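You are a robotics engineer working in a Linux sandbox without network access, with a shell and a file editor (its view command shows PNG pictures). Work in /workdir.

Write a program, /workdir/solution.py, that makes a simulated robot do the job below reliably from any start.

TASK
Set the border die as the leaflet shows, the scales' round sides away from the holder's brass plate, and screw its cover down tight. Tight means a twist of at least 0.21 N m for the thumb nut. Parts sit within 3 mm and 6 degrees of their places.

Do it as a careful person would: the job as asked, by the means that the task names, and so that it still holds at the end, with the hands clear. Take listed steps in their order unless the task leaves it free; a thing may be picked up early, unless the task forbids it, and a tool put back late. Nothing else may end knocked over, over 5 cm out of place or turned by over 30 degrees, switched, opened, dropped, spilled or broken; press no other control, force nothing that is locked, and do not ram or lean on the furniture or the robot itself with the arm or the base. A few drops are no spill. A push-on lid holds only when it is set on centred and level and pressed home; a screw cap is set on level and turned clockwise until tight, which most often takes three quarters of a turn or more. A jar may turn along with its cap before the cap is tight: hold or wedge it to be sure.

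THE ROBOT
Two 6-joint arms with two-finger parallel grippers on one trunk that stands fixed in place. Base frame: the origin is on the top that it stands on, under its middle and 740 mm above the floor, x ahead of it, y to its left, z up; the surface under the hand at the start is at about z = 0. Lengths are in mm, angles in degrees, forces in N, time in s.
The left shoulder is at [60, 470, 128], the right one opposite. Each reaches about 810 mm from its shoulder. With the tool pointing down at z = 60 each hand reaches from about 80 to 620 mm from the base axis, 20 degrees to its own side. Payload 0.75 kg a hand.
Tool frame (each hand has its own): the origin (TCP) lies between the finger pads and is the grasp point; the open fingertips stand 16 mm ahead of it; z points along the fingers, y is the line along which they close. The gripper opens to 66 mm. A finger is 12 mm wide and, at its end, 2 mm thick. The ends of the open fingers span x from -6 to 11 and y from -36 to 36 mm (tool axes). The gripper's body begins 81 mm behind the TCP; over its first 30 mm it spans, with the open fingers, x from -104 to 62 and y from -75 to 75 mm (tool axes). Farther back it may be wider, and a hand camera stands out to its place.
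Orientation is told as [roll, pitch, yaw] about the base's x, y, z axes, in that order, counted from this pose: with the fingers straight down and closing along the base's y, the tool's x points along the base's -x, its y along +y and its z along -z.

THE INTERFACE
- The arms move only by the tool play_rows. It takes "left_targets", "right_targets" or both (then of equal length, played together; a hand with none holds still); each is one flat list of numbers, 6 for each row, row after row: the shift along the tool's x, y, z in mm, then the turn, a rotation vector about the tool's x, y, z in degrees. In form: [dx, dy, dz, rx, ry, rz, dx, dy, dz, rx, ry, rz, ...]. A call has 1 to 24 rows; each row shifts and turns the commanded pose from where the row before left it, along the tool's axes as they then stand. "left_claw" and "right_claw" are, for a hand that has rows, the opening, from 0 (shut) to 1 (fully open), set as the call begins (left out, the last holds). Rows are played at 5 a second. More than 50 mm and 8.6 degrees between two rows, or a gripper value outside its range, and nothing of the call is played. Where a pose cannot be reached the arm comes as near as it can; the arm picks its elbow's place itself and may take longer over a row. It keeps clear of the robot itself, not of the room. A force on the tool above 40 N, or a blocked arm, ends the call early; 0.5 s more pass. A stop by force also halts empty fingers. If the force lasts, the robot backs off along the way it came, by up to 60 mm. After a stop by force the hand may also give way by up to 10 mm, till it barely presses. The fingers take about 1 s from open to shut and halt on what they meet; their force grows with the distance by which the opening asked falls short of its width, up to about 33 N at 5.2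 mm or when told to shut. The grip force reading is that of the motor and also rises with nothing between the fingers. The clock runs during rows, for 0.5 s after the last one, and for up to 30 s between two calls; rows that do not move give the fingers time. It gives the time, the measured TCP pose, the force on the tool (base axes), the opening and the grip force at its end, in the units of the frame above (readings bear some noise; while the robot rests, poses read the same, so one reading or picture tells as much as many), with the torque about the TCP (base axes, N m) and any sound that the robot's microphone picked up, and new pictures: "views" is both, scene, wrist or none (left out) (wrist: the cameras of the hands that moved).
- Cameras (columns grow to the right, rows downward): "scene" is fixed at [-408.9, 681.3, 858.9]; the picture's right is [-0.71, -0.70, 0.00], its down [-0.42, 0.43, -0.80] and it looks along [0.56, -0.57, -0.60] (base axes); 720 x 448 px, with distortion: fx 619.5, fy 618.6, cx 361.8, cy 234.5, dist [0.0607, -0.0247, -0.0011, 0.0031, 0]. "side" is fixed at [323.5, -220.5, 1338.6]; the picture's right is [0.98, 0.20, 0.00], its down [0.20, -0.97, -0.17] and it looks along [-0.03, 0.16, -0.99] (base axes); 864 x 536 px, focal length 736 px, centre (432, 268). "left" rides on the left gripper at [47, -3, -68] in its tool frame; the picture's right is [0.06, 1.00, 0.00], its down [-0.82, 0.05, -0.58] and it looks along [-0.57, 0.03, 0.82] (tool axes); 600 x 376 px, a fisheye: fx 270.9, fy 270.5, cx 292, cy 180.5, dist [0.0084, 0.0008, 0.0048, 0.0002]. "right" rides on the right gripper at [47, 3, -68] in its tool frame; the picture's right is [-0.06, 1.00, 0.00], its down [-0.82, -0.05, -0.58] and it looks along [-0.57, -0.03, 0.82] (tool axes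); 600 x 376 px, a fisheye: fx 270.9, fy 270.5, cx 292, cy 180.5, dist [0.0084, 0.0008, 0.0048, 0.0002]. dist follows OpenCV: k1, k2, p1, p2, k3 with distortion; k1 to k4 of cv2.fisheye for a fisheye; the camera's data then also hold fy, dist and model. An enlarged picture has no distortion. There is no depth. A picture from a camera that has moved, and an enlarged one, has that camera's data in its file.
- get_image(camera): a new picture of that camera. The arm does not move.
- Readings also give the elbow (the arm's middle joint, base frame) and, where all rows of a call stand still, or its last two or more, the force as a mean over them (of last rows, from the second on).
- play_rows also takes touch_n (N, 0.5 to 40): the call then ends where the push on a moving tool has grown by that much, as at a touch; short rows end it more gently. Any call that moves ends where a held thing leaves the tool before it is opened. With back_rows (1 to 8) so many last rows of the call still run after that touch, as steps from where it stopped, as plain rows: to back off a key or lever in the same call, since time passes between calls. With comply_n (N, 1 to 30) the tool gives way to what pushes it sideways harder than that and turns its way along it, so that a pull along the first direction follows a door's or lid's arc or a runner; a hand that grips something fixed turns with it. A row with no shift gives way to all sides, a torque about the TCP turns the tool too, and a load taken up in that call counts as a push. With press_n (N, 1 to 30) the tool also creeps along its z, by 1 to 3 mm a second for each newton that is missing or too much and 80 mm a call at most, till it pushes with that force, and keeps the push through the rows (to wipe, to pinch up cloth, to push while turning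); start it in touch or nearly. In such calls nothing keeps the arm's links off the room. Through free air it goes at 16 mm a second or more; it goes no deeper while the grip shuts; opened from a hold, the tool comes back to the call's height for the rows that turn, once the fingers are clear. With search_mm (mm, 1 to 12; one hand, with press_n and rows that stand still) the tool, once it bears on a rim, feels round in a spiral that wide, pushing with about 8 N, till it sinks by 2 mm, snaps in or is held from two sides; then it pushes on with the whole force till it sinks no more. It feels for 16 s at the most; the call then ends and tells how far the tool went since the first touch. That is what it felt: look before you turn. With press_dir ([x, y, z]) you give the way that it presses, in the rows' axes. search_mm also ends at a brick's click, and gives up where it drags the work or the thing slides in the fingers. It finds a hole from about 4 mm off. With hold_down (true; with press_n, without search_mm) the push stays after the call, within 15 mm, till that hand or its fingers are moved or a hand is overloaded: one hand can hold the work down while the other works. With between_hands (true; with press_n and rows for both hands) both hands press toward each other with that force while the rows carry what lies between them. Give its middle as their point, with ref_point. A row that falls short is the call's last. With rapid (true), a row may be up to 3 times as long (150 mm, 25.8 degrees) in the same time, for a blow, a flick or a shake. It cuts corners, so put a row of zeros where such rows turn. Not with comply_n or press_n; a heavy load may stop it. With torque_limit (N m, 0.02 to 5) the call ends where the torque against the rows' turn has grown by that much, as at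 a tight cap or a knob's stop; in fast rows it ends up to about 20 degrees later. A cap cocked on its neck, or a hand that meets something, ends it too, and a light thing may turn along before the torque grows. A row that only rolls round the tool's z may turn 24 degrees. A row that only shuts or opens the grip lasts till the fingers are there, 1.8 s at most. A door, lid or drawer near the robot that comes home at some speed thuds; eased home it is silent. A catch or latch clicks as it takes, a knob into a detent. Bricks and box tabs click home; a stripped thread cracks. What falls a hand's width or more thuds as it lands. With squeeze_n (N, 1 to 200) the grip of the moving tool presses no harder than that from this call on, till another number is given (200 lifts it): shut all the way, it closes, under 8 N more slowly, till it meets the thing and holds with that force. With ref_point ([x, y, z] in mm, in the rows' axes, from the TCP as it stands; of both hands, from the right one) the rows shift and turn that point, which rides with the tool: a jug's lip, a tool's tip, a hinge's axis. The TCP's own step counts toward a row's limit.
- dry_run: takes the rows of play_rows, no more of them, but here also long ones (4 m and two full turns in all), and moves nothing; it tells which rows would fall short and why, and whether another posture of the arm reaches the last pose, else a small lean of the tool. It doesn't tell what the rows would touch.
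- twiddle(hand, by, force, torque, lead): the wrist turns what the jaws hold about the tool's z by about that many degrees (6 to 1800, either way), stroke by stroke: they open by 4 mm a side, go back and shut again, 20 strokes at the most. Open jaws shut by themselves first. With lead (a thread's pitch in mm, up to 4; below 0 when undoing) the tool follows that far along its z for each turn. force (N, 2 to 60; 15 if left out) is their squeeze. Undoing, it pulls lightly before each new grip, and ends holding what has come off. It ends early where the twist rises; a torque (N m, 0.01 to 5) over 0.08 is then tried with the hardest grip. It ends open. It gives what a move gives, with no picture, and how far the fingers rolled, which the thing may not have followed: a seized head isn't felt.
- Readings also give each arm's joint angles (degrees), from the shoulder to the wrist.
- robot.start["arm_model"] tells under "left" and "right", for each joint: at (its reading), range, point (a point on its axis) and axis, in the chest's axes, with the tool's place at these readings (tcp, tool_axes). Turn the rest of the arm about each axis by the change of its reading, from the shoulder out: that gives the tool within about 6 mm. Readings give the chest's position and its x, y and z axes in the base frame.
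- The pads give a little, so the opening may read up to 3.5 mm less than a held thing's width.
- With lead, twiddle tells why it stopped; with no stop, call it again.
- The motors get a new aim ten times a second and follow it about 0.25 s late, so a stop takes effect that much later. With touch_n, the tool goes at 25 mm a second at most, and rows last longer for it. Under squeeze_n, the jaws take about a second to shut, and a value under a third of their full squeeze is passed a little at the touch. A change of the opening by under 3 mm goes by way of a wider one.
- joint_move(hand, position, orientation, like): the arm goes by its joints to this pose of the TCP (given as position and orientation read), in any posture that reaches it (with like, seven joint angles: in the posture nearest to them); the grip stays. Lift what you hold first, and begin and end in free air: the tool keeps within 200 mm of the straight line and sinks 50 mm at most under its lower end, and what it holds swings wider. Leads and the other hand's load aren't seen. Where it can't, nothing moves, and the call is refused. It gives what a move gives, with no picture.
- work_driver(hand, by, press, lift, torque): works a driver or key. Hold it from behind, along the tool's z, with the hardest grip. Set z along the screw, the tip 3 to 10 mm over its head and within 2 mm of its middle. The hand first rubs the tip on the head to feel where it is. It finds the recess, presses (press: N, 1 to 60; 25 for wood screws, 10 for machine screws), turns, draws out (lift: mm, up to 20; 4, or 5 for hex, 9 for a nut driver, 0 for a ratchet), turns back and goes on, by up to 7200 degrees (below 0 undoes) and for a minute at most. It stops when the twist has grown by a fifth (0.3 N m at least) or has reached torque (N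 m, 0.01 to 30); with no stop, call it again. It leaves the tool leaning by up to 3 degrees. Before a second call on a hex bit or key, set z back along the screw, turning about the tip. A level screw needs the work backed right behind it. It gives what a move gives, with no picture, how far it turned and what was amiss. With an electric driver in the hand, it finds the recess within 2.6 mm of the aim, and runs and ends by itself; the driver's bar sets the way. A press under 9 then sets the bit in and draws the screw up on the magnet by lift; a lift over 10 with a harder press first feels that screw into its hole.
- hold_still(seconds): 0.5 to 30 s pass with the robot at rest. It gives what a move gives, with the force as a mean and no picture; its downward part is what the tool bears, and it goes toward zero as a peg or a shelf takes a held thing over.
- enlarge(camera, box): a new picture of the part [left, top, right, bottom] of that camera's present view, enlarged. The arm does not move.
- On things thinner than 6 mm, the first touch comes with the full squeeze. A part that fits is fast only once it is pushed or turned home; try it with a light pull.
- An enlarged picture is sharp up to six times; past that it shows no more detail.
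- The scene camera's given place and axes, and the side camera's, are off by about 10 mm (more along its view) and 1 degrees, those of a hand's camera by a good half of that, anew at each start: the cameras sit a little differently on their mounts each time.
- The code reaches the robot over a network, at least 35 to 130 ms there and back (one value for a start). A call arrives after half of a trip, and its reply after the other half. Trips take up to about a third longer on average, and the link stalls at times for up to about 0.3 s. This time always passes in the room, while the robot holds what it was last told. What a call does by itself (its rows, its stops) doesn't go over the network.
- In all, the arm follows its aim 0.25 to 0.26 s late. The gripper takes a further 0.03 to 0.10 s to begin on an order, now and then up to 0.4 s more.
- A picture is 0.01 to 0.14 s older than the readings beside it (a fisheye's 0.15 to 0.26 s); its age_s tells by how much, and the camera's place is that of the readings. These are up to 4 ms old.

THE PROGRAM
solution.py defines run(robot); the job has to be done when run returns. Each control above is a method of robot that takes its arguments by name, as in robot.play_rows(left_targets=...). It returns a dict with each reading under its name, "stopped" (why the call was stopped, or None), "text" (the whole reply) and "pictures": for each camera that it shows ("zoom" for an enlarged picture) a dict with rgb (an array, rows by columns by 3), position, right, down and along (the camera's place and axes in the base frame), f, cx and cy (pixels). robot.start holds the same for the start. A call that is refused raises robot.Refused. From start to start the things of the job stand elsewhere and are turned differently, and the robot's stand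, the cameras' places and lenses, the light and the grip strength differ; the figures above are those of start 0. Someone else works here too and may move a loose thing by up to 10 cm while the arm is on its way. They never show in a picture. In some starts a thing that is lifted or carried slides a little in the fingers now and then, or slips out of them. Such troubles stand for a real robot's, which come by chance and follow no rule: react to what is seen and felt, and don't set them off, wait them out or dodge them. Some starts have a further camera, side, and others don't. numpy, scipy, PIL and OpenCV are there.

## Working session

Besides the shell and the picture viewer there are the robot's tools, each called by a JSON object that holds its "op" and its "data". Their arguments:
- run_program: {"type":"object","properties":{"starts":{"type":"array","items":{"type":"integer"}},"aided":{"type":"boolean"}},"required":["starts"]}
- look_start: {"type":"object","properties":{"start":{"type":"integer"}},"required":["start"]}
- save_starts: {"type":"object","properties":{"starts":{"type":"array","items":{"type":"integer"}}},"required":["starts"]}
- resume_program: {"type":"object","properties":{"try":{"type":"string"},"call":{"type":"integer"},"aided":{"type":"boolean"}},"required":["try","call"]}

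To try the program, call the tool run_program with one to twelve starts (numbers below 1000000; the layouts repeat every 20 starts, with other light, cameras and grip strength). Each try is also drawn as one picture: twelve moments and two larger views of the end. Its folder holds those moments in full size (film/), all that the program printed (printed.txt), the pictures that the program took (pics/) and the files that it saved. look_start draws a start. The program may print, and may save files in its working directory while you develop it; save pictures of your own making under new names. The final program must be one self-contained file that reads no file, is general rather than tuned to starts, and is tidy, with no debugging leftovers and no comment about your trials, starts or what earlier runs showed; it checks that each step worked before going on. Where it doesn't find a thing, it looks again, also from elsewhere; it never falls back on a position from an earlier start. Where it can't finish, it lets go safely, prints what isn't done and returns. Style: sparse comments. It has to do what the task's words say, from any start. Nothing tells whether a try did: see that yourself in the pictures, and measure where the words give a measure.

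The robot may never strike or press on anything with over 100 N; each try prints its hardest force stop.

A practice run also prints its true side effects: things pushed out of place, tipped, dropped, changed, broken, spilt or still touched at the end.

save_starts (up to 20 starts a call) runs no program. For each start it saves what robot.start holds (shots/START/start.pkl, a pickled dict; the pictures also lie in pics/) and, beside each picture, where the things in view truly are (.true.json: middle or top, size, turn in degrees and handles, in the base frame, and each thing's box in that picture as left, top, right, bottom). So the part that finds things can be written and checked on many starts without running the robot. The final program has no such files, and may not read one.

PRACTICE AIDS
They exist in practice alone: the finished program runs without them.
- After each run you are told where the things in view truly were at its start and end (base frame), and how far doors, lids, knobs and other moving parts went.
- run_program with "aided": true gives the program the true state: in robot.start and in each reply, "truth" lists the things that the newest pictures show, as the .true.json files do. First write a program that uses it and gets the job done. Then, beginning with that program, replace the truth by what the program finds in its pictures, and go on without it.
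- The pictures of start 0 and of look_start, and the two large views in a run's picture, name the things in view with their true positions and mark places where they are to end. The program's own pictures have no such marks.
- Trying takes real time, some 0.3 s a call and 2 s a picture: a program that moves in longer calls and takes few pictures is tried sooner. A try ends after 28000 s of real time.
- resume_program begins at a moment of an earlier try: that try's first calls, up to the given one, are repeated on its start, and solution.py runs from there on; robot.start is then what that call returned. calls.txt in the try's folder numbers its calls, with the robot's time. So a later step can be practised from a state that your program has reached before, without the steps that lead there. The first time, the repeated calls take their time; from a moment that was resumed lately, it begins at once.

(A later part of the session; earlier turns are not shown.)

```bash
cd /workdir; cat src/p4.py
```

```text
# ---------------------------------------------------------------- the scene

def rests(tilts, headings, rolls):
    return [rot(h * DEG * EZ) @ rot(t * DEG * EX) @ rot(r * DEG * EZ) for t in tilts for h in headings for r in rolls]


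DIE_RESTS = (rests([0], range(0, 90, 10), [0]), rests([90], range(0, 360, 10), [0]),
             rests([35, 58, 73, 107], range(0, 360, 15), [0, 30, 60]))
NUT_RESTS = rests([70], range(0, 360, 15), [0]) + rests([90], range(0, 360, 30), [0]) + rests([180], [0], [0])
COUNTS = {"tray": 1, "cover": 1, "red": 2, "blue": 2, "green": 1, "yellow": 1, "tumbler": 8, "nut": 2}
LEAST = dict.fromkeys(HUES, 0.7) | {"tray": 0.55, "cover": 0.6, "tumbler": 0.55, "nut": 0.59}  # of a fit's quality
BYSTANDERS = ("tray", "tumbler")
BOARD_COLOUR = np.array([1.0, 0.94, 0.68])


class Part:
    """A thing that was found. `place` is its pose in the holder's frame once it has been set."""

    def __init__(self, kind, where, quality):
        self.kind, self.shape, self.quality, self.place = kind, SHAPES[kind], quality, None
        R = where[:3, :3]
        if tilt(where) < (3 if kind == "cover" else 8) * DEG:
            R = rot(heading(where) * EZ * (kind != "nut"))
        elif kind == "nut":
            across = unit(np.cross(EZ + 0.01 * EX, R[:, 2]))
            R = np.c_[across, np.cross(R[:, 2], across), R[:, 2]]
        self.pose = pose(apply(where, self.shape.middle) - R @ self.shape.middle, R)

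    @property
    def middle(self):
        return apply(self.pose, self.shape.middle)


def level(T):
    return pose(T[:3, 3], rot(heading(T) * EZ))


def reaches(scale):
    return np.maximum(np.array([2, 1.5, 1, 0.7, 0.5, 0.3]) * scale, 1)


def looks_like(view, kind, T):
    """Brass for the cover and a tumbler's rim, bare steel for a nut."""
    if kind == "tray":
        return True
    if kind == "nut":
        red, _, blue = view.colour(apply(T, corners(circle(8, 0, 12), 17, 24)))
        return 0.55 < blue / red < 1.2
    bars = np.linspace(rect(-14, 14, -100, 100)[:2], rect(-14, 14, -100, 100)[:1:-1], 15).reshape(-1, 2)
    red, _, blue = view.colour(apply(T, corners(bars, COVER_TOP) if kind == "cover" else corners(circle(23), 58)))
    return blue / red < 0.56


class Scene:
    def __init__(self):
        self.holder, self.board, self.leaflet, self.parts = None, None, [], []
        self.ghosts, self.shunned = [], []  # sightings that proved false, and tool poses from which a pick failed
        self.fixed = [solid(square(4000), -100, 0), solid(circle(60, 0, 8), 0, 900)]

    @contextmanager
    def trying(self, tool):
        """A pose of the tool is shunned from now on if what is tried with it fails."""
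        self.shunned.append(tool)
        yield
        self.shunned.pop()

    def move_holder(self, T):
        self.holder = T
        for part in self.parts:
            if part.place is not None:
                part.pose = T @ part.place

    def assembly(self):
        return joined([(HOLDER, np.eye(4))] + [(p.shape, p.place) for p in self.parts if p.place is not None])

    def occluders(self, view, point, kind):
        """The things near a point, as they lie in a camera's frame, but for a part of this kind right there."""
        if kind == "holder":
            things = [(p.shape, p.pose) for p in self.parts if p.place is None]
        else:
            things = [(p.shape, p.pose) for p in self.parts if p.kind != kind or norm(p.middle - point) > 45]
            things.append((HOLDER, self.holder))
        return [(shape, inv(view.pose) @ T) for shape, T in things
                if norm(apply(T, shape.middle) - point) < shape.radius + (170 if kind in ("holder", "cover") else 70)]

    def obstacles(self, without=None):
        things = [(p.shape, p.pose) for p in self.parts if p is not without]
        things += [] if self.holder is None else [(HOLDER, self.holder)]
        return self.fixed + self.leaflet + [moved(planes, T) for shape, T in things for planes in shape.solids]

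    def floor(self, point):
        return BOARD_TOP if self.outside_board(point) < 0 else 0.0

    def outside_board(self, point):
        return (self.board[:-2, :2] @ point[:2] - self.board[:-2, 3]).max()

    def supports(self, point, margin=25):
        """The heights on which a part may rest near a point."""
        outside, local = self.outside_board(point), abs(apply(inv(self.holder), point))
        heights = [0.0] * int(outside > -margin) + [BOARD_TOP] * int(outside < margin)
        return np.array(heights + [BOARD_TOP + POCKET_FLOOR, BOARD_TOP + RIM] * int(local[0] < 35 and local[1] < 125))

    def unlikeliness(self, kind, T):
        """A penalty for a die or nut that seems to float, or to lie askew with nothing to lean on."""
        if kind in ("cover", *BYSTANDERS):
            return 0.0
        points = apply(T, SHAPES[kind].table[:, :3])
        bottom = points[points[:, 2] < points[:, 2].min() + 1.5].mean(0)
        afloat = 0.05 * (abs(self.supports(bottom, 6) - bottom[2]).min() > 7.5)
        if abs(tilt(T) / DEG - np.array([0, 70, 180] if kind == "nut" else [0, 90])).min() < 7:
            return afloat
        points = points[points[:, 2] > bottom[2] + 5] + (self.floor(bottom) - bottom[2]) * EZ
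        propped = clearance(self.fixed + self.leaflet + [moved(HOLDER.solids[0], self.holder)], points) < 3
        return afloat + (0.03 if propped else 0.15)

    def inside_holder(self, point):
        return (abs(apply(inv(self.holder), point)) < [33, 125, RIM + 3]).all()

    def plausible(self, view, point):
        """Whether a loose part can be seen there, and not just one that is drawn on the leaflet."""
        return (40 < point[0] < 600 and abs(point[1]) < 650 and norm(point - view.pose[:3, 3]) < 420
                and not hidden(self.leaflet, view.pose[:3, 3], point + np.outer([-25, 0, 25], EY), -8).any())

    def track_holder(self, view, span, prior):
        """The holder's pose in the camera's frame and the fit's weights, if it is near its known place."""
        shape, others = self.assembly(), self.occluders(view, self.holder[:3, 3], "holder")
        expected = inv(view.pose) @ self.holder
        T, quality, weights = view.fit(shape, view.slide(shape, expected, span, others)[1], prior, others=others,
                                       expected=expected)
        log("  track", quality)
        return (T, weights) if quality > 0.55 else None

    def search_holder(self, view):
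        fits, shape = [], self.assembly()
        for guess in view.sweep(shape, BOARD_TOP, rests([0], range(0, 180, 3), [0]), 0.6):
            for flip in (0, np.pi):
                T, quality, weights = view.fit(shape, guess @ turn(flip * EZ), spread(20, 5), (8, 6, 6, 4, 3, 2, 1.5, 1, 1))
                plate, plain = (view.colour(apply(T, corners(rect(x - 1, x + 1, -25, 25), RIM))) for x in (-22, 22))
                turned = self.holder is not None and (view.pose @ T)[:3, 0] @ self.holder[:3, 0] < 0.7
                if not turned and (self.holder is not None or plate[0] / plate[2] > 1.15 * plain[0] / plain[2]):
                    fits.append((quality, T, weights))
        quality, T, weights = max(fits, key=lambda f: f[0], default=(0, None, None))
        log("  search holder", quality)
        return (T, weights) if quality > 0.55 else None

    def misfit(self, view, part):
        """How far a part is seen to be off its place; None if it is not seen there or just above."""
        expected, others = inv(view.pose) @ part.pose, self.occluders(view, part.middle, part.kind)
        fits = []
        for height in (0, 3.5, 7, 13):
            start = expected @ shift(z=height)
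            T, quality, _ = view.fit(part.shape, view.slide(part.shape, start, 4, others)[1], spread([0.7, 0.7, 3], 1.5),
                                     others=others, expected=start)
            fits.append((quality - height / 150, T))
        quality, T = max(fits, key=lambda f: f[0])
        if part.kind in HUES:
            T = view.spin(part.kind, T, others)
            quality = np.sqrt(max(quality, 0) * view.paint(part.kind, T, others))
        log("SITS", part.kind, quality, untwist(inv(expected) @ T) / [1, 1, 1, DEG, DEG, DEG], view.in_sight(part.shape, T, others))
        return untwist(inv(expected) @ T) if quality > 0.5 else None

    def sits(self, view, part):
        error = self.misfit(view, part)
        return error is not None and norm(error[:3]) < 2.8 and norm(error[3:]) < 5 * DEG

    def map_out(self, views):
        """Finds the board and the leaflet's foot in a mosaic of the views."""
        X = np.stack(np.meshgrid(np.arange(60, 620, 2.0), np.arange(-520, 520, 2.0), 5, indexing="ij"), -1)[:, :, 0]
        votes = np.zeros((3, *X.shape[:2]))
        for view in views:
            u = view.project(X)
            h, s, v = cv2.split(cv2.remap(view.hsv, u.astype(np.float32), None, cv2.INTER_NEAREST))
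            weight = view.shows(u.reshape(-1, 2)).reshape(h.shape) / norm(X - view.pose[:3, 3], axis=2) ** 6
            board = (abs(h - 52) < 13) & (s > 0.2) & (s < 0.52)
            paper = (s < 0.17) & (v > 0.8 * np.median(v[board & (weight > 0)] if board.any() else v))
            votes += weight * np.array([board, paper, ~board & ~paper])
        board, paper = (cv2.morphologyEx((votes[k] > 0.5 * votes.sum(0)).astype(np.uint8), cv2.MORPH_OPEN,
                                         np.ones(size)) for k, size in ((0, (11, 11)), (1, (2, 5))))
        outlines = cv2.findContours(board, cv2.RETR_EXTERNAL, cv2.CHAIN_APPROX_SIMPLE)[0]
        if not outlines:
            raise Trouble("the work board was not found")
        box = cv2.boxPoints(cv2.minAreaRect(max(outlines, key=cv2.contourArea)))[::-1, ::-1] * 2 + X[0, 0, :2]
        self.board = solid(box, -50, BOARD_TOP)
        self.board[:4, 3] += 4
        ahead = max(self.board[:4, :3], key=lambda normal: normal[0])
        frame = pose([*box.mean(0), 0], np.c_[ahead, np.cross(EZ, ahead), EZ])
        self.fixed += [self.board, *(moved(planes, frame) for planes in BATTENS)]
        paper[X[..., 0] < box[:, 0].max() - 20] = 0
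        columns = np.flatnonzero(paper.any(0))
        foot = X[paper.argmax(0)[columns], columns, :2]
        log("board", box.ravel())
        if len(foot) > 60:
            lines = [(slope, x) for slope in np.arange(-0.25, 0.25, 0.01) for x in np.arange(400, 600, 2)]
            slope, x = max(lines, key=lambda line: (abs(foot @ [1, -line[0]] - line[1]) < 3).sum())
            foot = foot[abs(foot @ [1, -slope] - x) < 4]
            foot = max(np.split(foot, np.flatnonzero(np.diff(foot[:, 1]) > 60) + 1), key=len)
            (slope, x), ends = np.polyfit(foot[:, 1], foot[:, 0], 1), np.percentile(foot[:, 1], [1, 99]) + [-12, 12]
            stand = np.array([[-0.892, 0, 0.452, 3], [1, 0, 0, 250], [0, 1, 0, ends[1]], [0, -1, 0, -ends[0]],
                              [0, 0, 1, 275]])
            self.leaflet = [moved(stand, pose([x, 0, 5], rot(-slope * EZ)))]
            log("leaflet", x, slope / DEG, ends)

    def find_dies(self, view, kind, near):
        shape, centre = SHAPES[kind], HEAD.mean(0)
        for outline in view.patches(kind):
            moments = cv2.moments(outline)
            u = np.array([moments["m10"], moments["m01"]]) / moments["m00"]
            point, eye = view.on_plane(u, 28), view.pose[:3, 3]
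            if near is not None and (ray := view.ray(u))[2] > -0.8:
                point = eye + ray * ((near - eye) @ ray)
            scale = view.f / apply(inv(view.pose), point)[2]
            heads = np.array([apply(p.pose, centre) for p in self.parts if p.place is not None and p.kind == kind])
            if not (110 < moments["m00"] / scale ** 2 < 1300 and self.plausible(view, point)
                    and (near is None or norm(point - near) < 70)
                    and (norm(view.project(heads.reshape(-1, 3)) - u, axis=1) > 10 * scale).all()):
                continue
            fits, others = [], self.occluders(view, point, kind)
            for group, bonus, count in zip(DIE_RESTS, (0.05, 0.03, 0.03), (8, 16, 40)):
                guesses = [view.resting(shape, R, z, centre, u) for R in group for z in self.supports(point)]
                guesses.sort(key=lambda T: -view.overlap(apply(T, HEAD), outline))
                slid = [view.slide(shape, T, int(2.5 * scale) + 1, others) for T in guesses[:count]]
                slid.sort(key=lambda s: -s[0] * view.paint(kind, s[1], others))
                for _, T in slid[:3]:
                    T, quality, _ = view.fit(shape, view.spin(kind, T), spread(3, [3, 3, 6]), reaches(scale), others)
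                    T = view.spin(kind, T, others)
                    agreement = view.paint(kind, T, others) * min(1, view.overlap(apply(T, HEAD), outline) + 0.2)
                    quality = np.sqrt(quality * agreement * min(1, 1.5 * view.in_sight(shape, T, others)))
                    fits.append((quality + bonus - self.unlikeliness(kind, view.pose @ T), T))
                if max(f[0] for f in fits) > 0.9:
                    break
            quality, T = max(fits, key=lambda f: f[0])
            yield Part(kind, view.pose @ T, quality)

    def rate(self, view, kind, T, quality, others):
        """A part that is told by its outline, with the fit's quality weighed against all else that is known."""
        point = apply(T, SHAPES[kind].middle)
        quality *= looks_like(view, kind, T) and not self.inside_holder(apply(view.pose, point))
        quality *= min(1, (6 if kind == "tray" else 1.4) * view.in_sight(SHAPES[kind], T, others))
        if kind == "nut":
            quality -= 1.5 * max(0, view.clutter(point) - 0.38)
            quality -= max(0, 0.25 - view.knurl(T)) * (30 < tilt(view.pose @ T) / DEG < 150)
        return Part(kind, view.pose @ T, quality - self.unlikeliness(kind, view.pose @ T))

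    def find_plain(self, view, kind, near):
        """Things that are told by their outlines and stand upright."""
        shape = SHAPES[kind]
        if kind == "cover":
            guesses = view.sweep(shape, BOARD_TOP + 8, rests([0], range(0, 180, 3), [0]), 0.6)
            guesses.append(inv(view.pose) @ self.holder @ shift(z=COVER_SEAT + 5))
        elif kind == "tray":
            guesses = view.sweep(shape, 0, [np.eye(3)], 0.5, least=0.04)
        elif kind == "tumbler":
            guesses = view.sweep(shape, 0, [np.eye(3)], 0.7, 3, 3, 10)
        else:
            guesses = view.sweep(shape, 6, [np.eye(3)], 1.0, 4, 2, 8, near)
        for guess in guesses:
            point = apply(view.pose @ guess, shape.middle)
            if not self.plausible(view, point) or near is not None and norm(point - near) > 70:
                continue
            R, scale = (view.pose @ guess)[:3, :3], view.f / apply(guess, shape.middle)[2]
            starts = [view.resting(shape, R, z, shape.middle, view.project(point)) for z in self.supports(point)[:3]]
            fits, others = [], self.occluders(view, point, kind)
            for T in starts + [guess] * (kind == "cover"):
                T, quality, _ = view.fit(shape, view.slide(shape, T, int(3 * scale), others)[1], spread(3, [3, 3, 6]),
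                                         reaches(scale), others)
                fits.append(self.rate(view, kind, T, quality, others))
            yield max(fits, key=lambda p: p.quality)

    def find_fallen_nuts(self, view, near):
        shape, points = SHAPES["nut"], [] if near is None else [near]
        for guess in view.sweep(shape, 6, NUT_RESTS, 1.0, 4, 1, 30, near):
            point = apply(view.pose @ guess, shape.middle)
            if (self.plausible(view, point) and (near is None or norm(point - near) < 70)
                    and all(norm(point - other) > 14 for other in points) and looks_like(view, "nut", guess)
                    and view.clutter(apply(guess, shape.middle)) < 0.5):
                points.append(point)
        for point in points:
            u, scale = view.project(point), view.f / apply(inv(view.pose), point)[2]
            fits, others = [], self.occluders(view, point, "nut")
            slid = [view.slide(shape, view.resting(shape, R, z, shape.middle, u), int(14 * scale), others)
                    for R in NUT_RESTS for z in self.supports(point)[:3]]
            for _, T in sorted(slid, key=lambda s: -s[0] - 0.3 * view.knurl(s[1]))[:10]:
                T, quality, _ = view.fit(shape, T, spread(3, [3, 3, 6]), reaches(scale), others)
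                fits.append(self.rate(view, "nut", T, quality, others))
            yield max(fits, key=lambda p: p.quality)

    def find(self, view, kind, near=None, thorough=True):
        found = list(self.find_dies(view, kind, near) if kind in HUES else self.find_plain(view, kind, near))
        if kind == "nut" and thorough and (near is None or all(p.quality < 0.75 for p in found)):
            found += self.find_fallen_nuts(view, near)
        return found

    def track(self, view, part):
        """The part, fitted near the pose that it is thought to have."""
        kind, shape, T = part.kind, part.shape, inv(view.pose) @ part.pose
        others, scale = self.occluders(view, part.middle, kind), view.f / apply(T, shape.middle)[2]
        fits = []
        for span in (3, 10):
            fit, quality, _ = view.fit(shape, view.slide(shape, T, int(span * scale), others)[1], spread(3, [3, 3, 6]),
                                       reaches(scale), others)
            if kind in HUES:
                turned = view.spin(kind, fit, others)
                fit = turned if view.paint(kind, turned, others) > view.paint(kind, fit, others) + 0.1 else fit
                quality = np.sqrt(quality * view.paint(kind, fit, others))
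                fits.append(Part(kind, view.pose @ fit, quality + 0.03 - self.unlikeliness(kind, view.pose @ fit)))
            else:
                fits.append(self.rate(view, kind, fit, quality, others))
        return max(fits, key=lambda p: p.quality)

    def confirm(self, part, views):
        """A part's quality over all the views that should show it."""
        scores = []
        for view in views:
            T, others = inv(view.pose) @ part.pose, self.occluders(view, part.middle, part.kind)
            if self.plausible(view, part.middle) and view.in_sight(part.shape, T, others) > 0.7:
                scale = view.f / apply(T, part.shape.middle)[2]
                _, T = view.slide(part.shape, T, int(6 * scale), others)
                scores.append(view.fit(part.shape, T, spread(3, 3), reaches(scale)[2:], others)[1])
        return (np.mean(scores + [0.8 * part.quality]) + part.quality) / 2

    def add_best(self, views, kind, least, thorough=False):
        """Adds the best sightings of a kind of part, up to the number that there are."""
        if self.lacking(kind) == 0:
            return
        for view in views:
            if (kind, thorough) not in view.found:
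                view.found[kind, thorough] = self.find(view, kind, None, thorough)
        found = [Part(kind, p.pose, p.quality if kind in HUES else self.confirm(p, views))
                 for view in views for p in view.found[kind, thorough] if p.quality > 0.5]
        for part in sorted(found, key=lambda p: -p.quality):
            taken = [p.middle for p in self.parts if p.kind != "cover" or kind == "cover"]
            taken += [point for k, point in self.ghosts if k == kind]
            if self.lacking(kind) and part.quality > least and all(
                    norm(point - part.middle) > (20 if kind in HUES else 26) for point in taken):
                self.parts.append(part)
                log("found", kind, part.quality, part.middle, tilt(part.pose) / DEG, heading(part.pose) / DEG)

    def lacking(self, kind):
        return COUNTS[kind] - sum(p.kind == kind for p in self.parts)

    def take_stock(self, views):
        """Replaces the loose parts with what the views show; returns the kinds of which one is missing."""
        self.parts = [p for p in self.parts if p.place is not None]
        for kind in COUNTS:
            self.add_best(views, kind, 0.7 if kind == "nut" else LEAST[kind])
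        self.add_best(views, "nut", LEAST["nut"], thorough=True)
        return [kind for kind in COUNTS if kind not in BYSTANDERS and self.lacking(kind)]
```

```bash
cd /workdir; cat src/p5.py; cat dev/hook.py; cat build.sh
```

```text
# ---------------------------------------------------------------- planning

STANDOFF = 52  # how far back along the fingers a grip is looked at and left
PADS = shift(2, 0, 11)  # where the fingers bear on a part


class Grip:
    """A pose of the tool in a part's frame, leaning about the line on which the fingers close."""

    def __init__(self, by, spin, lean, shallow=False):
        height, self.width, depth = {"head": (35, 15.7, 8), "foot": (12, 19.8, 4), "knurl": (19.5, 29.5, 4.5),
                                     "edges": (4.5, 37.8, 8.5)}[by]
        depth = 2.5 if shallow else min(depth, 4) if abs(lean) > 15 else depth
        centred = by == "knurl" and lean == 0  # a nut is twirled about the tool's own axis
        self.pose = pose([0, 0, height], rot(spin * DEG * EZ) @ DOWN @ rot(lean * DEG * EY)) @ shift(
            x=0 if centred else -3, z=depth - 16)
        self.lean, self.final = abs(lean), centred if by == "knurl" else abs(lean) <= 15
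        self.cost = 1.5 * shallow + 0.5 * (lean != 0) + 6 * (by == "foot")


LEANS = (0, *range(15, 181, 15), *range(-15, -180, -15))
DIE_GRIPS = [Grip(by, spin, lean) for by in ("head", "foot") for spin in range(0, 360, 90) for lean in LEANS
             if by == "head" or abs(lean) >= 75]
GRIPS = dict.fromkeys(HUES, DIE_GRIPS) | {
    "nut": [Grip("knurl", spin, lean) for spin in range(0, 360, 30) for lean in (LEANS if spin % 90 == 0 else [0])],
    "cover": [Grip("edges", spin, lean, shallow) for spin in (90, 270) for lean in (0, 15, -15) for shallow in (0, 1)]}


def clamped(part, held):
    """A hold made square to the fingers, and the weights of a prior that leaves it free to slide and pivot."""
    across = held[1, :3] * ([1, 1, 0] if part.kind == "nut" else abs(held[1, :3]) == abs(held[1, :3]).max())
    held = PADS @ turn(np.cross(held[:3, :3] @ unit(across), EY)) @ inv(PADS) @ held
    held[1, 3] -= apply(held, part.shape.middle)[1]
    R, p = held[:3, :3], (inv(PADS) @ held)[:3, 3]
    A = np.block([[R, np.cross(p, R.T).T], [np.zeros((3, 3)), R]])
    return held, A.T @ spread([4, 0.8, 4], [0.8, 1 if part.kind == "nut" else 4, 0.8]) @ A


class Move:
    def __init__(self, cost, arm=None, grip=None, target=None, final=False):
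        self.cost, self.arm, self.grip, self.target, self.final = cost, arm, grip, target, final


class Planner:
    """Chooses how a part is gripped, and where it is set down if no grip takes it straight to a goal."""

    def __init__(self, scene, arms, part, goals):
        self.scene, self.arms, self.part, self.goals = scene, arms, part, goals
        self.solids, self.grips = scene.obstacles(without=part), GRIPS[part.kind]
        self.points = hand_points(self.grips[0].width + 11)
        self.margins = 0.5 + 0.05 * (16 - self.points[:, 2]).clip(0, 160)
        self.efforts, self.finishes = {}, {}

    def effort(self, arm, tool):
        """How awkward a pose of the open hand is, with the ways to and from it."""
        key = arm.name, np.round(tool[:3] * [20, 20, 20, 1]).astype(int).tobytes()
        if key not in self.efforts:
            self.efforts[key], lean, postures = np.inf, np.arccos(np.clip(-tool[2, 2], -1, 1)) / DEG, []
            for T in (shift(z=42) @ tool, tool, tool @ shift(z=-STANDOFF)):
                postures.append(arm.ik(T) if lean < 76 else None)
                if postures[-1] is None:
                    return np.inf
            gap = min(clearance(self.solids, apply(tool @ shift(z=-back), self.points), self.margins) + 0.05 * back
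                      for back in (0, 14, 30))
            if gap > -2.5:
                _, _, elbow, _, wrist, _ = np.min(postures, axis=0) / DEG
                stretch = max(0, 40 - elbow) / 12 + max(0, 25 - wrist) / 4
                roll = max(0, abs(postures[1][5]) / DEG - 150) / 20
                steep = (lean / 25) ** 2 + 0.6 * max(0, lean - 50)
                failed = sum(norm(untwist(inv(tool) @ T) * [1, 1, 1, 60, 60, 60]) < 25 for T in self.scene.shunned)
                self.efforts[key] = steep + max(0, 4 - gap) ** 2 / 3 + stretch + roll + 5 * failed
        return self.efforts[key]

    def finish(self, arm, grip):
        """The cheapest move to a goal with this grip."""
        if (arm, grip) not in self.finishes:
            moves, holder = [Move(np.inf)], self.scene.holder
            for goal in self.goals * grip.final:
                tool = goal @ grip.pose
                if self.part.kind == "nut":  # the camera, on the tool's x side, should see the holder
                    blind = 1 - unit(holder[:3, 3] - goal[:3, 3]) @ tool[:3, 0]
                elif abs(tool[:3, 1] @ holder[:3, 0]) > 0.9:
                    blind = 0.5 * (tool[:3, 0] @ holder[:3, 1] > 0)
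                else:
                    continue
                moves.append(Move(self.effort(arm, tool) + blind, arm, grip, goal, True))
            self.finishes[arm, grip] = min(moves, key=lambda m: m.cost)
        return self.finishes[arm, grip]

    def onward(self, place):
        """What it will cost to go on from a place where the part is set down."""
        upright = tilt(place) < 0.1
        grips = [(arm, grip) for arm in self.arms for grip in self.grips if (grip.final if upright else grip.lean == 45)]
        return min(self.effort(arm, place @ grip.pose) + grip.cost + (self.finish(arm, grip).cost if upright else 0)
                   for arm, grip in grips if not upright or self.finish(arm, grip).cost < np.inf)

    def spots(self):
        """Free, flat places, the handiest first."""
        room = corners(np.r_[circle(34, 0, 16), circle(22, 0, 12), circle(9, 0, 5)], 6, 20)
        points = [np.array([x, y, self.scene.floor(np.array([x, y]))]) for x in range(130, 400, 15)
                  for y in range(-240, 241, 30) if abs(self.scene.outside_board(np.array([x, y]))) > 24]
        points.sort(key=lambda p: norm(p - self.goals[0][:3, 3]) + norm(p - self.part.middle) / 4 + abs(p[1]) / 2)
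        return (p for p in points if clearance(self.solids, room + p) > 3)

    def relay(self, picks, turns):
        best, since = Move(np.inf), 0
        for spot in self.spots():
            for R in turns:
                place = pose(spot - lowest(self.part.shape, R) * EZ * (R[2, 2] < 0.9), R)
                cost, arm, grip = min(((c + self.effort(a, place @ g.pose), a, g) for c, a, g in picks),
                                      key=lambda m: m[0])
                if cost < best.cost:
                    cost += self.onward(place) + 0.3 * since
                    best = Move(cost, arm, grip, place) if cost < best.cost else best
            since += best.cost < np.inf
            if since > 7:
                break
        return best

    def refuge(self, arm, held):
        """A pose on a free spot at which a part can be let go from its present hold."""
        now = (arm.pose @ held)[:3, :3]
        level_hand = (pose(R=rot(heading(arm.pose @ pose(R=DOWN)) * EZ) @ DOWN) @ held)[:3, :3]
        for turns in (STANDING, [now, level_hand]):
            for spot in self.spots():
                places = [pose(spot - R @ self.part.shape.middle * [1, 1, 0] - lowest(self.part.shape, R) * EZ, R)
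                          for R in turns]
                place = min(places, key=lambda T: self.effort(arm, T @ inv(held)) + norm(T[:3, :3] - now))
                if self.effort(arm, place @ inv(held)) < 12:
                    return place
        raise Trouble(f"there is no room to set the {self.part.kind} part down")

    def best(self):
        part = self.part
        bottom = min(apply(part.pose, part.shape.points), key=lambda p: p[2])
        start = shift(z=np.clip(self.scene.floor(bottom) - bottom[2], 0, 6)) @ part.pose
        picks = []
        for arm in self.arms:
            for grip in self.grips:
                cost = self.effort(arm, start @ grip.pose) + grip.cost
                if cost < np.inf:
                    way = untwist(inv(arm.pose) @ start @ grip.pose @ shift(z=-STANDOFF))
                    picks.append((cost + 1.2 * (norm(way[:3]) > 30 or norm(way[3:]) > 14 * DEG), arm, grip))
        picks.sort(key=lambda p: p[0])
        if not picks or not any(self.finish(a, g).cost < np.inf for a in self.arms for g in self.grips):
            raise Trouble(f"no way was found to grip or set the {part.kind} part")
        cost, arm, grip = min(((c + self.finish(a, g).cost, a, g) for c, a, g in picks), key=lambda m: m[0])
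        moves = [Move(cost, arm, grip, self.finish(arm, grip).target, True)]
        if cost > 9 and part.kind != "cover":
            moves.append(self.relay([p for p in picks if p[2].lean <= 75][:8] or picks[:1], STANDING))
            moves[-1].cost += 5
            if min(m.cost for m in moves) > 25 and tilt(part.pose) > 0.3:
                moves.append(self.relay(picks[:4], LYING[part.kind == "nut"]))
                moves[-1].cost += 18
        move = min(moves, key=lambda m: m.cost)
        if move.cost == np.inf:
            raise Trouble(f"no way was found to bring the {part.kind} part to its place")
        return move


STANDING = rests([0], range(0, 360, 30), [0])
LYING = [rests([lean], range(0, 360, 45), range(0, 360, 90)) for lean in (90, 70)]


import pickle as _pickle, time as _time
np.set_printoptions(precision=2, suppress=True, linewidth=200)
_LOG = []
def log(*a):
    if not _LOG: _LOG.append(open('log.txt', 'w'))
    print(*[round(float(x), 2) if isinstance(x, (float, np.floating)) else x for x in a], file=_LOG[0], flush=True)
class Log:
    def __init__(s, robot):
        s.r = robot; s.start = robot.start; s.Refused = robot.Refused; s.f = open('log.pkl', 'wb'); s.n = 0; s.put('start', {}, robot.start)
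    def put(s, n, kw, r):
        r = dict(r)
        if 'pictures' in r: r['pictures'] = {c: {k: (v if k != 'rgb' else cv2.imencode('.png', v, [cv2.IMWRITE_PNG_COMPRESSION, 1])[1]) for k, v in p.items()} for c, p in r['pictures'].items()}
        _pickle.dump((n, kw, r), s.f); s.f.flush()
    def __getattr__(s, n):
        def f(**kw):
            r = getattr(s.r, n)(**kw); s.n += 1; s.put(n, kw, r)
            if n == 'enlarge': log('  [pic %d]' % s.n)
            if r.get('stopped'): log('  [%d stopped: %s]' % (s.n, r['stopped']))
            return r
        return f
def keep(name, obj):
    with open(name + '.pkl', 'ab') as f: _pickle.dump(obj, f)
def vdump(v): return (cv2.imencode('.png', v.rgb)[1], v.f, v.centre, v.pose, np.packbits(v.free), v.arm.name, v.read, v.arm.mount, v.arm.width)
def vload(d):
    rgb = cv2.imdecode(d[0], 1); v = View(rgb, d[1], d[2], d[3], np.unpackbits(d[4])[:rgb.shape[0] * rgb.shape[1]].reshape(rgb.shape[:2])); v.hand, v.read, v.mount, v.width = d[5:]; return v
def checkpoint(job, name, extra=None):
    r = job.robot; job.robot = None
    for a in job.arms: a.robot = None; a.reply = {k: v for k, v in a.reply.items() if k not in ('pictures', 'truth')}
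    import sys as _sys, types as _types
    m = _sys.modules.setdefault(Job.__module__, _types.ModuleType('x')); m.__dict__.update({k: globals()[k] for k in ('Job', 'Arm', 'Scene', 'Part', 'Shape')})
    with open('ck_%s_%d.pkl' % (name, r.n), 'wb') as f: _pickle.dump((job, extra), f)
    job.robot = r
    for a in job.arms: a.robot = r
    log('== checkpoint', name, r.n, 'cpu', _time.process_time())
def restore(robot, path):
    import glob as _glob
    class U(_pickle.Unpickler):
        def find_class(s, m, n): return globals()[n] if n in ('Job', 'Arm', 'Scene', 'Part', 'Shape') else super().find_class(m, n)
    job, extra = U(open(_glob.glob('/workdir/runs/' + path)[0], 'rb')).load(); job.robot = robot
    for a in job.arms: a.robot = robot
    for p in job.scene.parts: p.shape = SHAPES[p.kind]
    return job, extra
#!/bin/bash
# build.sh [experiment file]: joins the parts into solution.py
cd /workdir; cat src/p?.py dev/hook.py > dev/sol.py; cat dev/sol.py $1 > solution.py; python3 -m py_compile solution.py
```

```bash
cd /workdir; sed -n 1,330p src/p6.py
```

```text
# ---------------------------------------------------------------- the job

def grid(*axes):
    return np.stack(np.meshgrid(*axes), -1).reshape(-1, len(axes))


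# Starts for the fit of a part in the fingers, round after round: along x, along z, degrees about y.
NUDGES = grid([0], [0, 5], [0]), grid([0], [0, 5], [-25, -15, -7, 7, 15, 25]), grid([0], [0], [-8, 0, 8])
COVER_NUDGES = grid([-6, -3, 0, 3, 6], [-1, 2.5, 6], [-5, 0, 5]), grid([-3, 0, 3], [-1.5, 0, 1.5], [-1.5, 0, 1.5])
STROKE = 165 * DEG  # the wrist rolls this far to either side
TWIRL = NUT_TOP + 6  # the tool's height over the cover at which the fingertips pass above the dies
TIGHT = 0.21  # N m


class Job:
    def __init__(self, robot):
        self.robot, self.scene, self.sightings = robot, Scene(), []
        self.arms = [Arm(robot, "left"), Arm(robot, "right")]
        self.out = list(self.arms)  # the arms that are not parked
        self.arm, self.part, self.held = self.arms[0], None, None  # the working arm, its load and its hold on it
        self.nuts = {}

    # ------------------------------------------------------------ getting about

    def travel(self, arm, goal, claw=None):
        for other in [a for a in self.out if a is not arm]:
            self.park(other)
        self.arm, self.out = arm, [arm]
        self.go(arm, goal, claw)

    def park(self, arm):
        self.go(arm, arm.ik(pose([290, 420 * arm.side, 270], DOWN)), claw=66)
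        self.out = [a for a in self.out if a is not arm]

    def go(self, arm, goal, claw=None):
        """Takes the lowest way to a posture that keeps the hand and its load clear of all things."""
        if goal is None:
            raise Trouble("a pose is out of reach")
        if not arm.synced:
            arm.sync()
        points, solids = hand_points(max(arm.width, claw or 0)), self.scene.obstacles(without=self.part)
        if self.part:
            points = np.r_[points, apply(self.held, self.part.shape.table[::3, :3])]

        def gap(q):
            return clearance(solids, apply(arm.fk(q), points))

        def shortfall(path):
            legs = list(zip([arm.q, *path], path))
            wanted = min(gap(arm.q), 20) - 2, 18, min(gap(goal), 20) - 2
            return max(min(wanted[0] + 60 * t * (k > 0) + 99 * (k > 1), wanted[1],
                           wanted[2] + 60 * (1 - t) * (k < len(legs) - 1) + 99 * (k < len(legs) - 2))
                       - gap(a + (b - a) * t) for k, (a, b) in enumerate(legs)
                       for t in np.linspace(0, 1, int(abs(b - a).max() / (4 * DEG)) + 3)[1:])

        ends = [(q, apply(arm.fk(q), points)[:, 2].min()) for q in (arm.q, goal)]
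        heights = [0] * int(norm(arm.fk(goal)[:2, 3] - arm.pose[:2, 3]) < 30) + [76, 92, 110, 140, 180]
        paths = [[arm.raised(q, height - z) for q, z in ends] + [goal] for height in heights]
        paths += [[p[0], arm.ik(pose([230, 250 * arm.side, 240], DOWN)), *p[1:]] for p in paths[-5::2]]
        path = next((p for p in paths if shortfall(p) <= 0), None) or min(paths, key=shortfall)
        log("  go", arm.name, [i for i, p in enumerate(paths) if p is path], shortfall(path), arm.fk(goal)[:3, 3])
        if arm.follow(path, 25 if self.part else 35, claw=claw):
            raise Trouble("the arm met something on its way")

    def vantage(self, arm, point, distance, yaw=0.0, lean=(0, 0)):
        """Joint angles from which the camera sees a point just above the fingertips."""
        outward, solids = unit((point - arm.pivots[1]) * [1, 1, 0]), self.scene.obstacles()
        ways = [(extra, spin) for extra in (0, 8, 16, 24, 32) for spin in (0, 20, -20, 45, -45, 90, -90, 180)]
        for extra, spin in sorted(ways, key=lambda w: w[0] + abs(w[1]) / 2):
            R = rot(np.cross(outward, EZ) * extra * DEG) @ rot([*lean, 0]) @ rot((yaw + spin * DEG) * EZ) @ DOWN
            T = pose(point - R @ (arm.mount[:3, 3] + [-0.03 * distance, 0, distance]), R)
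            q = arm.ik(T)
            if q is not None and clearance(solids, apply(T, hand_points(66))) > 15:
                return q
        return None

    def look_from(self, arm, q, box=WIDE):
        self.travel(arm, q, claw=66)
        return arm.picture(box)

    # ------------------------------------------------------------ calibration

    def find_mount(self, arm):
        """Where the camera really sits, from its view of the open fingers."""
        view, fingers = arm.picture(WHOLE, masked=False), finger_shape(arm.width)
        given = inv(arm.given_mount)
        tries = sorted((view.slide(fingers, shift(z=z) @ given, 70) for z in range(-36, 37, 2)), key=lambda s: -s[0])
        fits = [view.fit(fingers, T, spread(8, 0.6), expected=given) for _, T in tries[:3]]
        T, quality, _ = max(fits, key=lambda f: f[1])
        log("mount", arm.name, quality, inv(T)[:3, 3])
        if quality > 0.8:
            arm.mount = arm.finger_mount = inv(T)
        return quality > 0.8

    def calibrate_arm(self, arm):
        scene, mounted, seen = self.scene, False, None
        for x, y in ((300, 70), (320, 0), (240, 140), (380, 180), (220, 0), (300, 260)):
            self.travel(arm, self.vantage(arm, np.array([x, y * arm.side, 30]), 250), claw=66)
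            mounted = mounted or self.find_mount(arm)
            view = arm.picture(WIDE)
            seen = scene.search_holder(view) if mounted else None
            if seen:
                break
        if not seen:
            raise Trouble("the holder was not found")
        board = view.colour(apply(seen[0], [[x, y, 0] for x in (-60, -45, 45, 60) for y in range(-110, 111, 20)]))
        arm.gains = BOARD_COLOUR / board / (BOARD_COLOUR / board).max()
        if scene.holder is None:
            scene.holder = level(view.pose @ seen[0])
        self.sight(view, seen)
        for y, distance, yaw, lean in ((20, 200, 25, (0, 0)), (30, 160, -50, (0, 14)), (40, 150, -10, (-16, -12)),
                                       (10, 190, 60, (10, -18)), (30, 150, 95, (0, 0))):
            point = apply(scene.holder, [0, y * arm.side, RIM])
            q = self.vantage(arm, point, distance, yaw * DEG, np.array(lean) * [arm.side, 1] * DEG)
            if q is not None:
                view = self.look_from(arm, q, WIDE if distance < 170 else MIDDLE)
                self.sight(view, scene.track_holder(view, 30, spread(10, 3)) or scene.search_holder(view))

    def sight(self, view, seen):
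        if seen:
            self.sightings.append((view.arm, view.read, *seen))
            self.scene.holder = calibrate(self.arms, self.sightings, self.scene.holder)

    # ------------------------------------------------------------ finding the parts

    def survey(self):
        """Looks the bench over until all loose parts are found, or no view is left."""
        scene, views = self.scene, []
        for spots, distance, yaw in ((((390, 70), (215, 70), (215, 240), (405, 240)), 270, 0),
                                     (((440, 130), (300, 30), (150, 30), (140, 200), (300, 330), (460, 350)), 230, 30),
                                     (((450, 40), (330, 160), (130, 120), (130, 340), (300, 450)), 230, -40)):
            for arm in sorted(self.arms, key=lambda a: a not in self.out):
                for x, y in spots:
                    point = np.array([x, y * arm.side + np.clip(scene.holder[1, 3], -70, 70), 20])
                    q = self.vantage(arm, point, distance, yaw * arm.side * DEG)
                    if q is not None:
                        views.append(self.look_from(arm, q))
                        keep("survey", vdump(views[-1]))
            self.locate_holder(min(views, key=lambda v: norm(v.project(scene.holder[:3, 3]) - [300, 200])), strict=False)
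            if scene.board is None:
                scene.map_out(views)
            missing = scene.take_stock(views)
            if not missing:
                return
            log("missing", missing)
        if scene.ghosts:
            scene.ghosts = []
            scene.take_stock(views)

    def locate_holder(self, view, strict=True):
        """The holder's pose as this view has it."""
        seen = self.scene.track_holder(view, 12, spread([10, 10, 1], [0.5, 0.5, 3])) or self.scene.search_holder(view)
        if seen:
            log("  holder", untwist(inv(self.scene.holder) @ view.pose @ seen[0]) / [1, 1, 1, DEG, DEG, DEG])
            self.scene.move_holder(level(view.pose @ seen[0]))
        elif strict:
            raise Trouble("the holder is not where it was")
        return self.scene.holder

    def look_at(self, arm, part):
        """Takes a close look at a loose part and corrects its pose; returns whether it was about as thought."""
        scene = self.scene
        view = arm.picture(WIDE if part.kind == "cover" else MIDDLE)
        found = [scene.track(view, part), *scene.find(view, part.kind, part.middle)]
        found = [p for p in found if p.quality > LEAST[part.kind] - 0.1 and not any(
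            norm(p.middle - other.middle) < min(15, norm(p.middle - part.middle)) for other in scene.parts)]
        if not found:
            scene.ghosts += [(part.kind, part.middle)] * int(part.quality < LEAST[part.kind] + 0.12)
            raise Trouble(f"the {part.kind} part is not where it was")
        best = max(found, key=lambda p: p.quality - norm(p.middle - part.middle) / 300)
        log("  look", part.kind, best.quality, best.middle - part.middle, tilt(best.pose) / DEG, heading(best.pose) / DEG)
        moved_by, part.pose = norm(best.middle - part.middle), best.pose
        return moved_by < 9

    # ------------------------------------------------------------ handling

    def in_hand(self, part, held, view=None):
        """The part's pose in the tool's frame, as the camera sees it now; None if it is not there."""
        arm, long, fits = self.arm, part.kind == "cover", []
        view = view or arm.picture(WIDE if long else NEAR)
        scale = view.f / apply(inv(arm.mount) @ held, part.shape.middle)[2]
        best = held
        for nudges in COVER_NUDGES if long else NUDGES:
            best, prior = clamped(part, best) if part is self.part else (best, spread(3, 3))
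            for x, z, lean in nudges:
                start = inv(arm.mount) @ PADS @ shift(x, 0, z) @ turn(lean * DEG * EY) @ inv(PADS) @ best
                T = start if long else view.slide(part.shape, start, int(4 * scale))[1]
                T, quality, _ = view.fit(part.shape, T, prior, np.r_[reaches(scale), 1], expected=start)
                if part.kind in HUES:
                    quality = np.sqrt(quality * view.paint(part.kind, T))
                    T = shift(*-0.015 * apply(T, part.shape.middle)) @ T  # shiny, rounded edges show a die too small
                change = untwist(inv(PADS) @ arm.mount @ T @ inv(held) @ PADS)
                fits.append((quality - abs(change[0]) / 100 - abs(change[4]) / (140 * DEG), arm.mount @ T))
            quality, best = max(fits, key=lambda f: f[0])
            if quality > 0.8 and not long:
                break
        log("  held", quality, len(fits), untwist(inv(PADS) @ best @ inv(held) @ PADS) / [1, 1, 1, DEG, DEG, DEG], apply(best, part.shape.middle))
        return best if quality > (0.45 if part.kind in HUES else 0.4) else None

    def check_hold(self, view=None):
        arm, part = self.arm, self.part
        held = self.in_hand(part, self.held, view) if self.gripping() else None
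        if held is None:
            raise Trouble(f"the {part.kind} part does not sit in the fingers as it should")
        self.held, part.pose = held, arm.pose @ held

    def gripping(self):
        return self.part and self.arm.width > GRIPS[self.part.kind][0].width - 5

    def approach(self, part, goals):
        """Plans a move and brings the hand to its standoff, looking and planning anew until the two agree."""
        sure = False
        for _ in range(6):
            move = Planner(self.scene, self.arms, part, goals).best()
            log("plan", part.kind, move.arm.name, move.cost, move.grip.lean, move.final, move.target[:3, 3], tilt(move.target) / DEG)
            standoff = part.pose @ move.grip.pose @ shift(z=-STANDOFF)
            way = untwist(inv(move.arm.pose) @ standoff)
            if sure and norm(way[:3]) < 35 and norm(way[3:]) < 20 * DEG:
                return move
            with self.scene.trying(part.pose @ move.grip.pose):
                self.travel(move.arm, move.arm.ik(standoff), claw=move.grip.width + 24)
                sure = self.look_at(move.arm, part)
        raise Trouble(f"the {part.kind} part looks different from every side")

    def pick(self, part, grip):
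        arm, tool = self.arm, part.pose @ grip.pose
        arm.glide([tool @ shift(z=-32)], 12, 0.5, claw=grip.width + 13)
        arm.settle(tool @ shift(z=-32), 2.0, 3.0)
        arm.feel_to(tool, 8)
        for _ in range(2):
            arm.settle(tool, 0.7 if grip.final and part.kind == "nut" else 1.5, 1.5)
            held = self.in_hand(part, inv(arm.pose) @ part.pose)
            if held is None:
                break
            error = apply(arm.pose @ held, part.shape.middle) - part.middle
            part.pose = shift(*error) @ part.pose
            tool = part.pose @ grip.pose
            if norm(error) < 1.5:
                break
        arm.grip(0)
        log("  grip", arm.width, arm.reply[arm.name + "_gripper_force"])
        if not -4.5 < arm.width - grip.width < 3:
            raise Trouble(f"the {part.kind} part was not gripped squarely")
        self.part, self.held = part, inv(arm.pose) @ part.pose
        self.held[1, 3] -= apply(self.held, grip.pose[:3, 3])[1]
        arm.glide([shift(z=30) @ arm.pose], 10, 1.0)
        self.check_hold()

    def release(self, room=14):
        arm, self.part = self.arm, None
        arm.grip(min(arm.width + room, 66))
        self.back_off(arm.pose @ shift(z=-STANDOFF + 4))

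    def back_off(self, goal):
        arm = self.arm
        if arm.solve(goal, arm.q) is None:
            arm.follow([arm.raised(arm.q, 40)], 10, 0.0)
        else:
            arm.glide([goal], 10)

    def holding(self, where):
        """The tool's pose that brings the held part to a pose."""
        return where @ inv(self.held)

    def set_down(self, target):
        arm, part = self.arm, self.part
        self.travel(arm, arm.ik(self.holding(shift(z=28) @ target)))
        held = self.in_hand(part, self.held) if self.gripping() else None
        self.held = self.held if held is None else held
        if arm.glide([self.holding(shift(z=8) @ target)], 8, 0.5):
            self.scene.fixed.append(moved(solid(circle(10, 0, 8), 0, 20), pose(target[:3, 3])))
            raise Trouble("something is in the way where a part was to be set down")
        arm.settle(self.holding(shift(z=8) @ target), 3.0, 2.0)
        arm.glide([self.holding(shift(z=-3) @ target)], 3)
        log("  down", untwist(inv(target) @ arm.pose @ self.held) / [1, 1, 1, DEG, DEG, DEG])
        part.pose = Part(part.kind, arm.pose @ self.held, 1).pose
        self.release()

    def put_away(self):
        """Frees the working hand: what it still holds is set down on a free spot."""
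        arm = self.arm
        if not self.gripping():
            self.release(12 * (arm.reply[arm.name + "_gripper_force"] > 3))
            return
        self.back_off(shift(z=max(5, 80 - self.part.middle[2])) @ arm.pose)
        self.set_down(Planner(self.scene, self.arms, self.part, [arm.pose @ self.held]).refuge(arm, self.held))

    def fetch(self, kind, place, turns):
        """Picks up a part with a grip that can take it to its place; returns that place, turned to suit."""
        scene = self.scene
        goals = [scene.holder @ place @ turn(a * DEG * EZ) for a in turns]
        loose = [p for p in scene.parts if p.kind == kind and p.place is None]
        if not loose:
            raise Trouble(f"no {kind} part was found")
        part = min(loose, key=lambda p: norm(p.middle - goals[0][:3, 3]))
        for _ in range(5):
            move = self.approach(part, goals)
            with scene.trying(part.pose @ move.grip.pose):
                self.pick(part, move.grip)
            if move.final:
                return inv(scene.holder) @ move.target
            self.set_down(move.target)
        raise Trouble(f"the {kind} part could not be stood up within reach")

    # ------------------------------------------------------------ assembling

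    def at(self, local):
        """The tool's pose that brings the held part to a pose in the holder's frame."""
        return self.holding(self.scene.holder @ local)

    def depth(self, local):
        """How far the held part is below a pose in the holder's frame."""
        error = untwist(inv(self.scene.holder @ local) @ self.arm.pose @ self.held)
        log("  depth", error / [1, 1, 1, DEG, DEG, DEG], self.arm.reply[self.arm.name + "_force"])
        return (self.scene.holder @ local)[2, 3] - (self.arm.pose @ self.held)[2, 3]

    def hover(self, local):
        """Takes the held part to a pose over the holder, and measures both anew."""
        arm, scene = self.arm, self.scene
        for _ in range(3):
            before = scene.holder
            if self.at(local)[2, 2] > -np.cos(38 * DEG):
                raise Trouble(f"the {self.part.kind} part has turned in the fingers")
            self.travel(arm, arm.ik(self.at(local)))
            view = arm.picture(WIDE)
            self.check_hold(view if self.part.kind == "cover" else None)
            self.locate_holder(view)
            if norm(apply(scene.holder, local[:3, 3]) - apply(before, local[:3, 3])) < 8:
```

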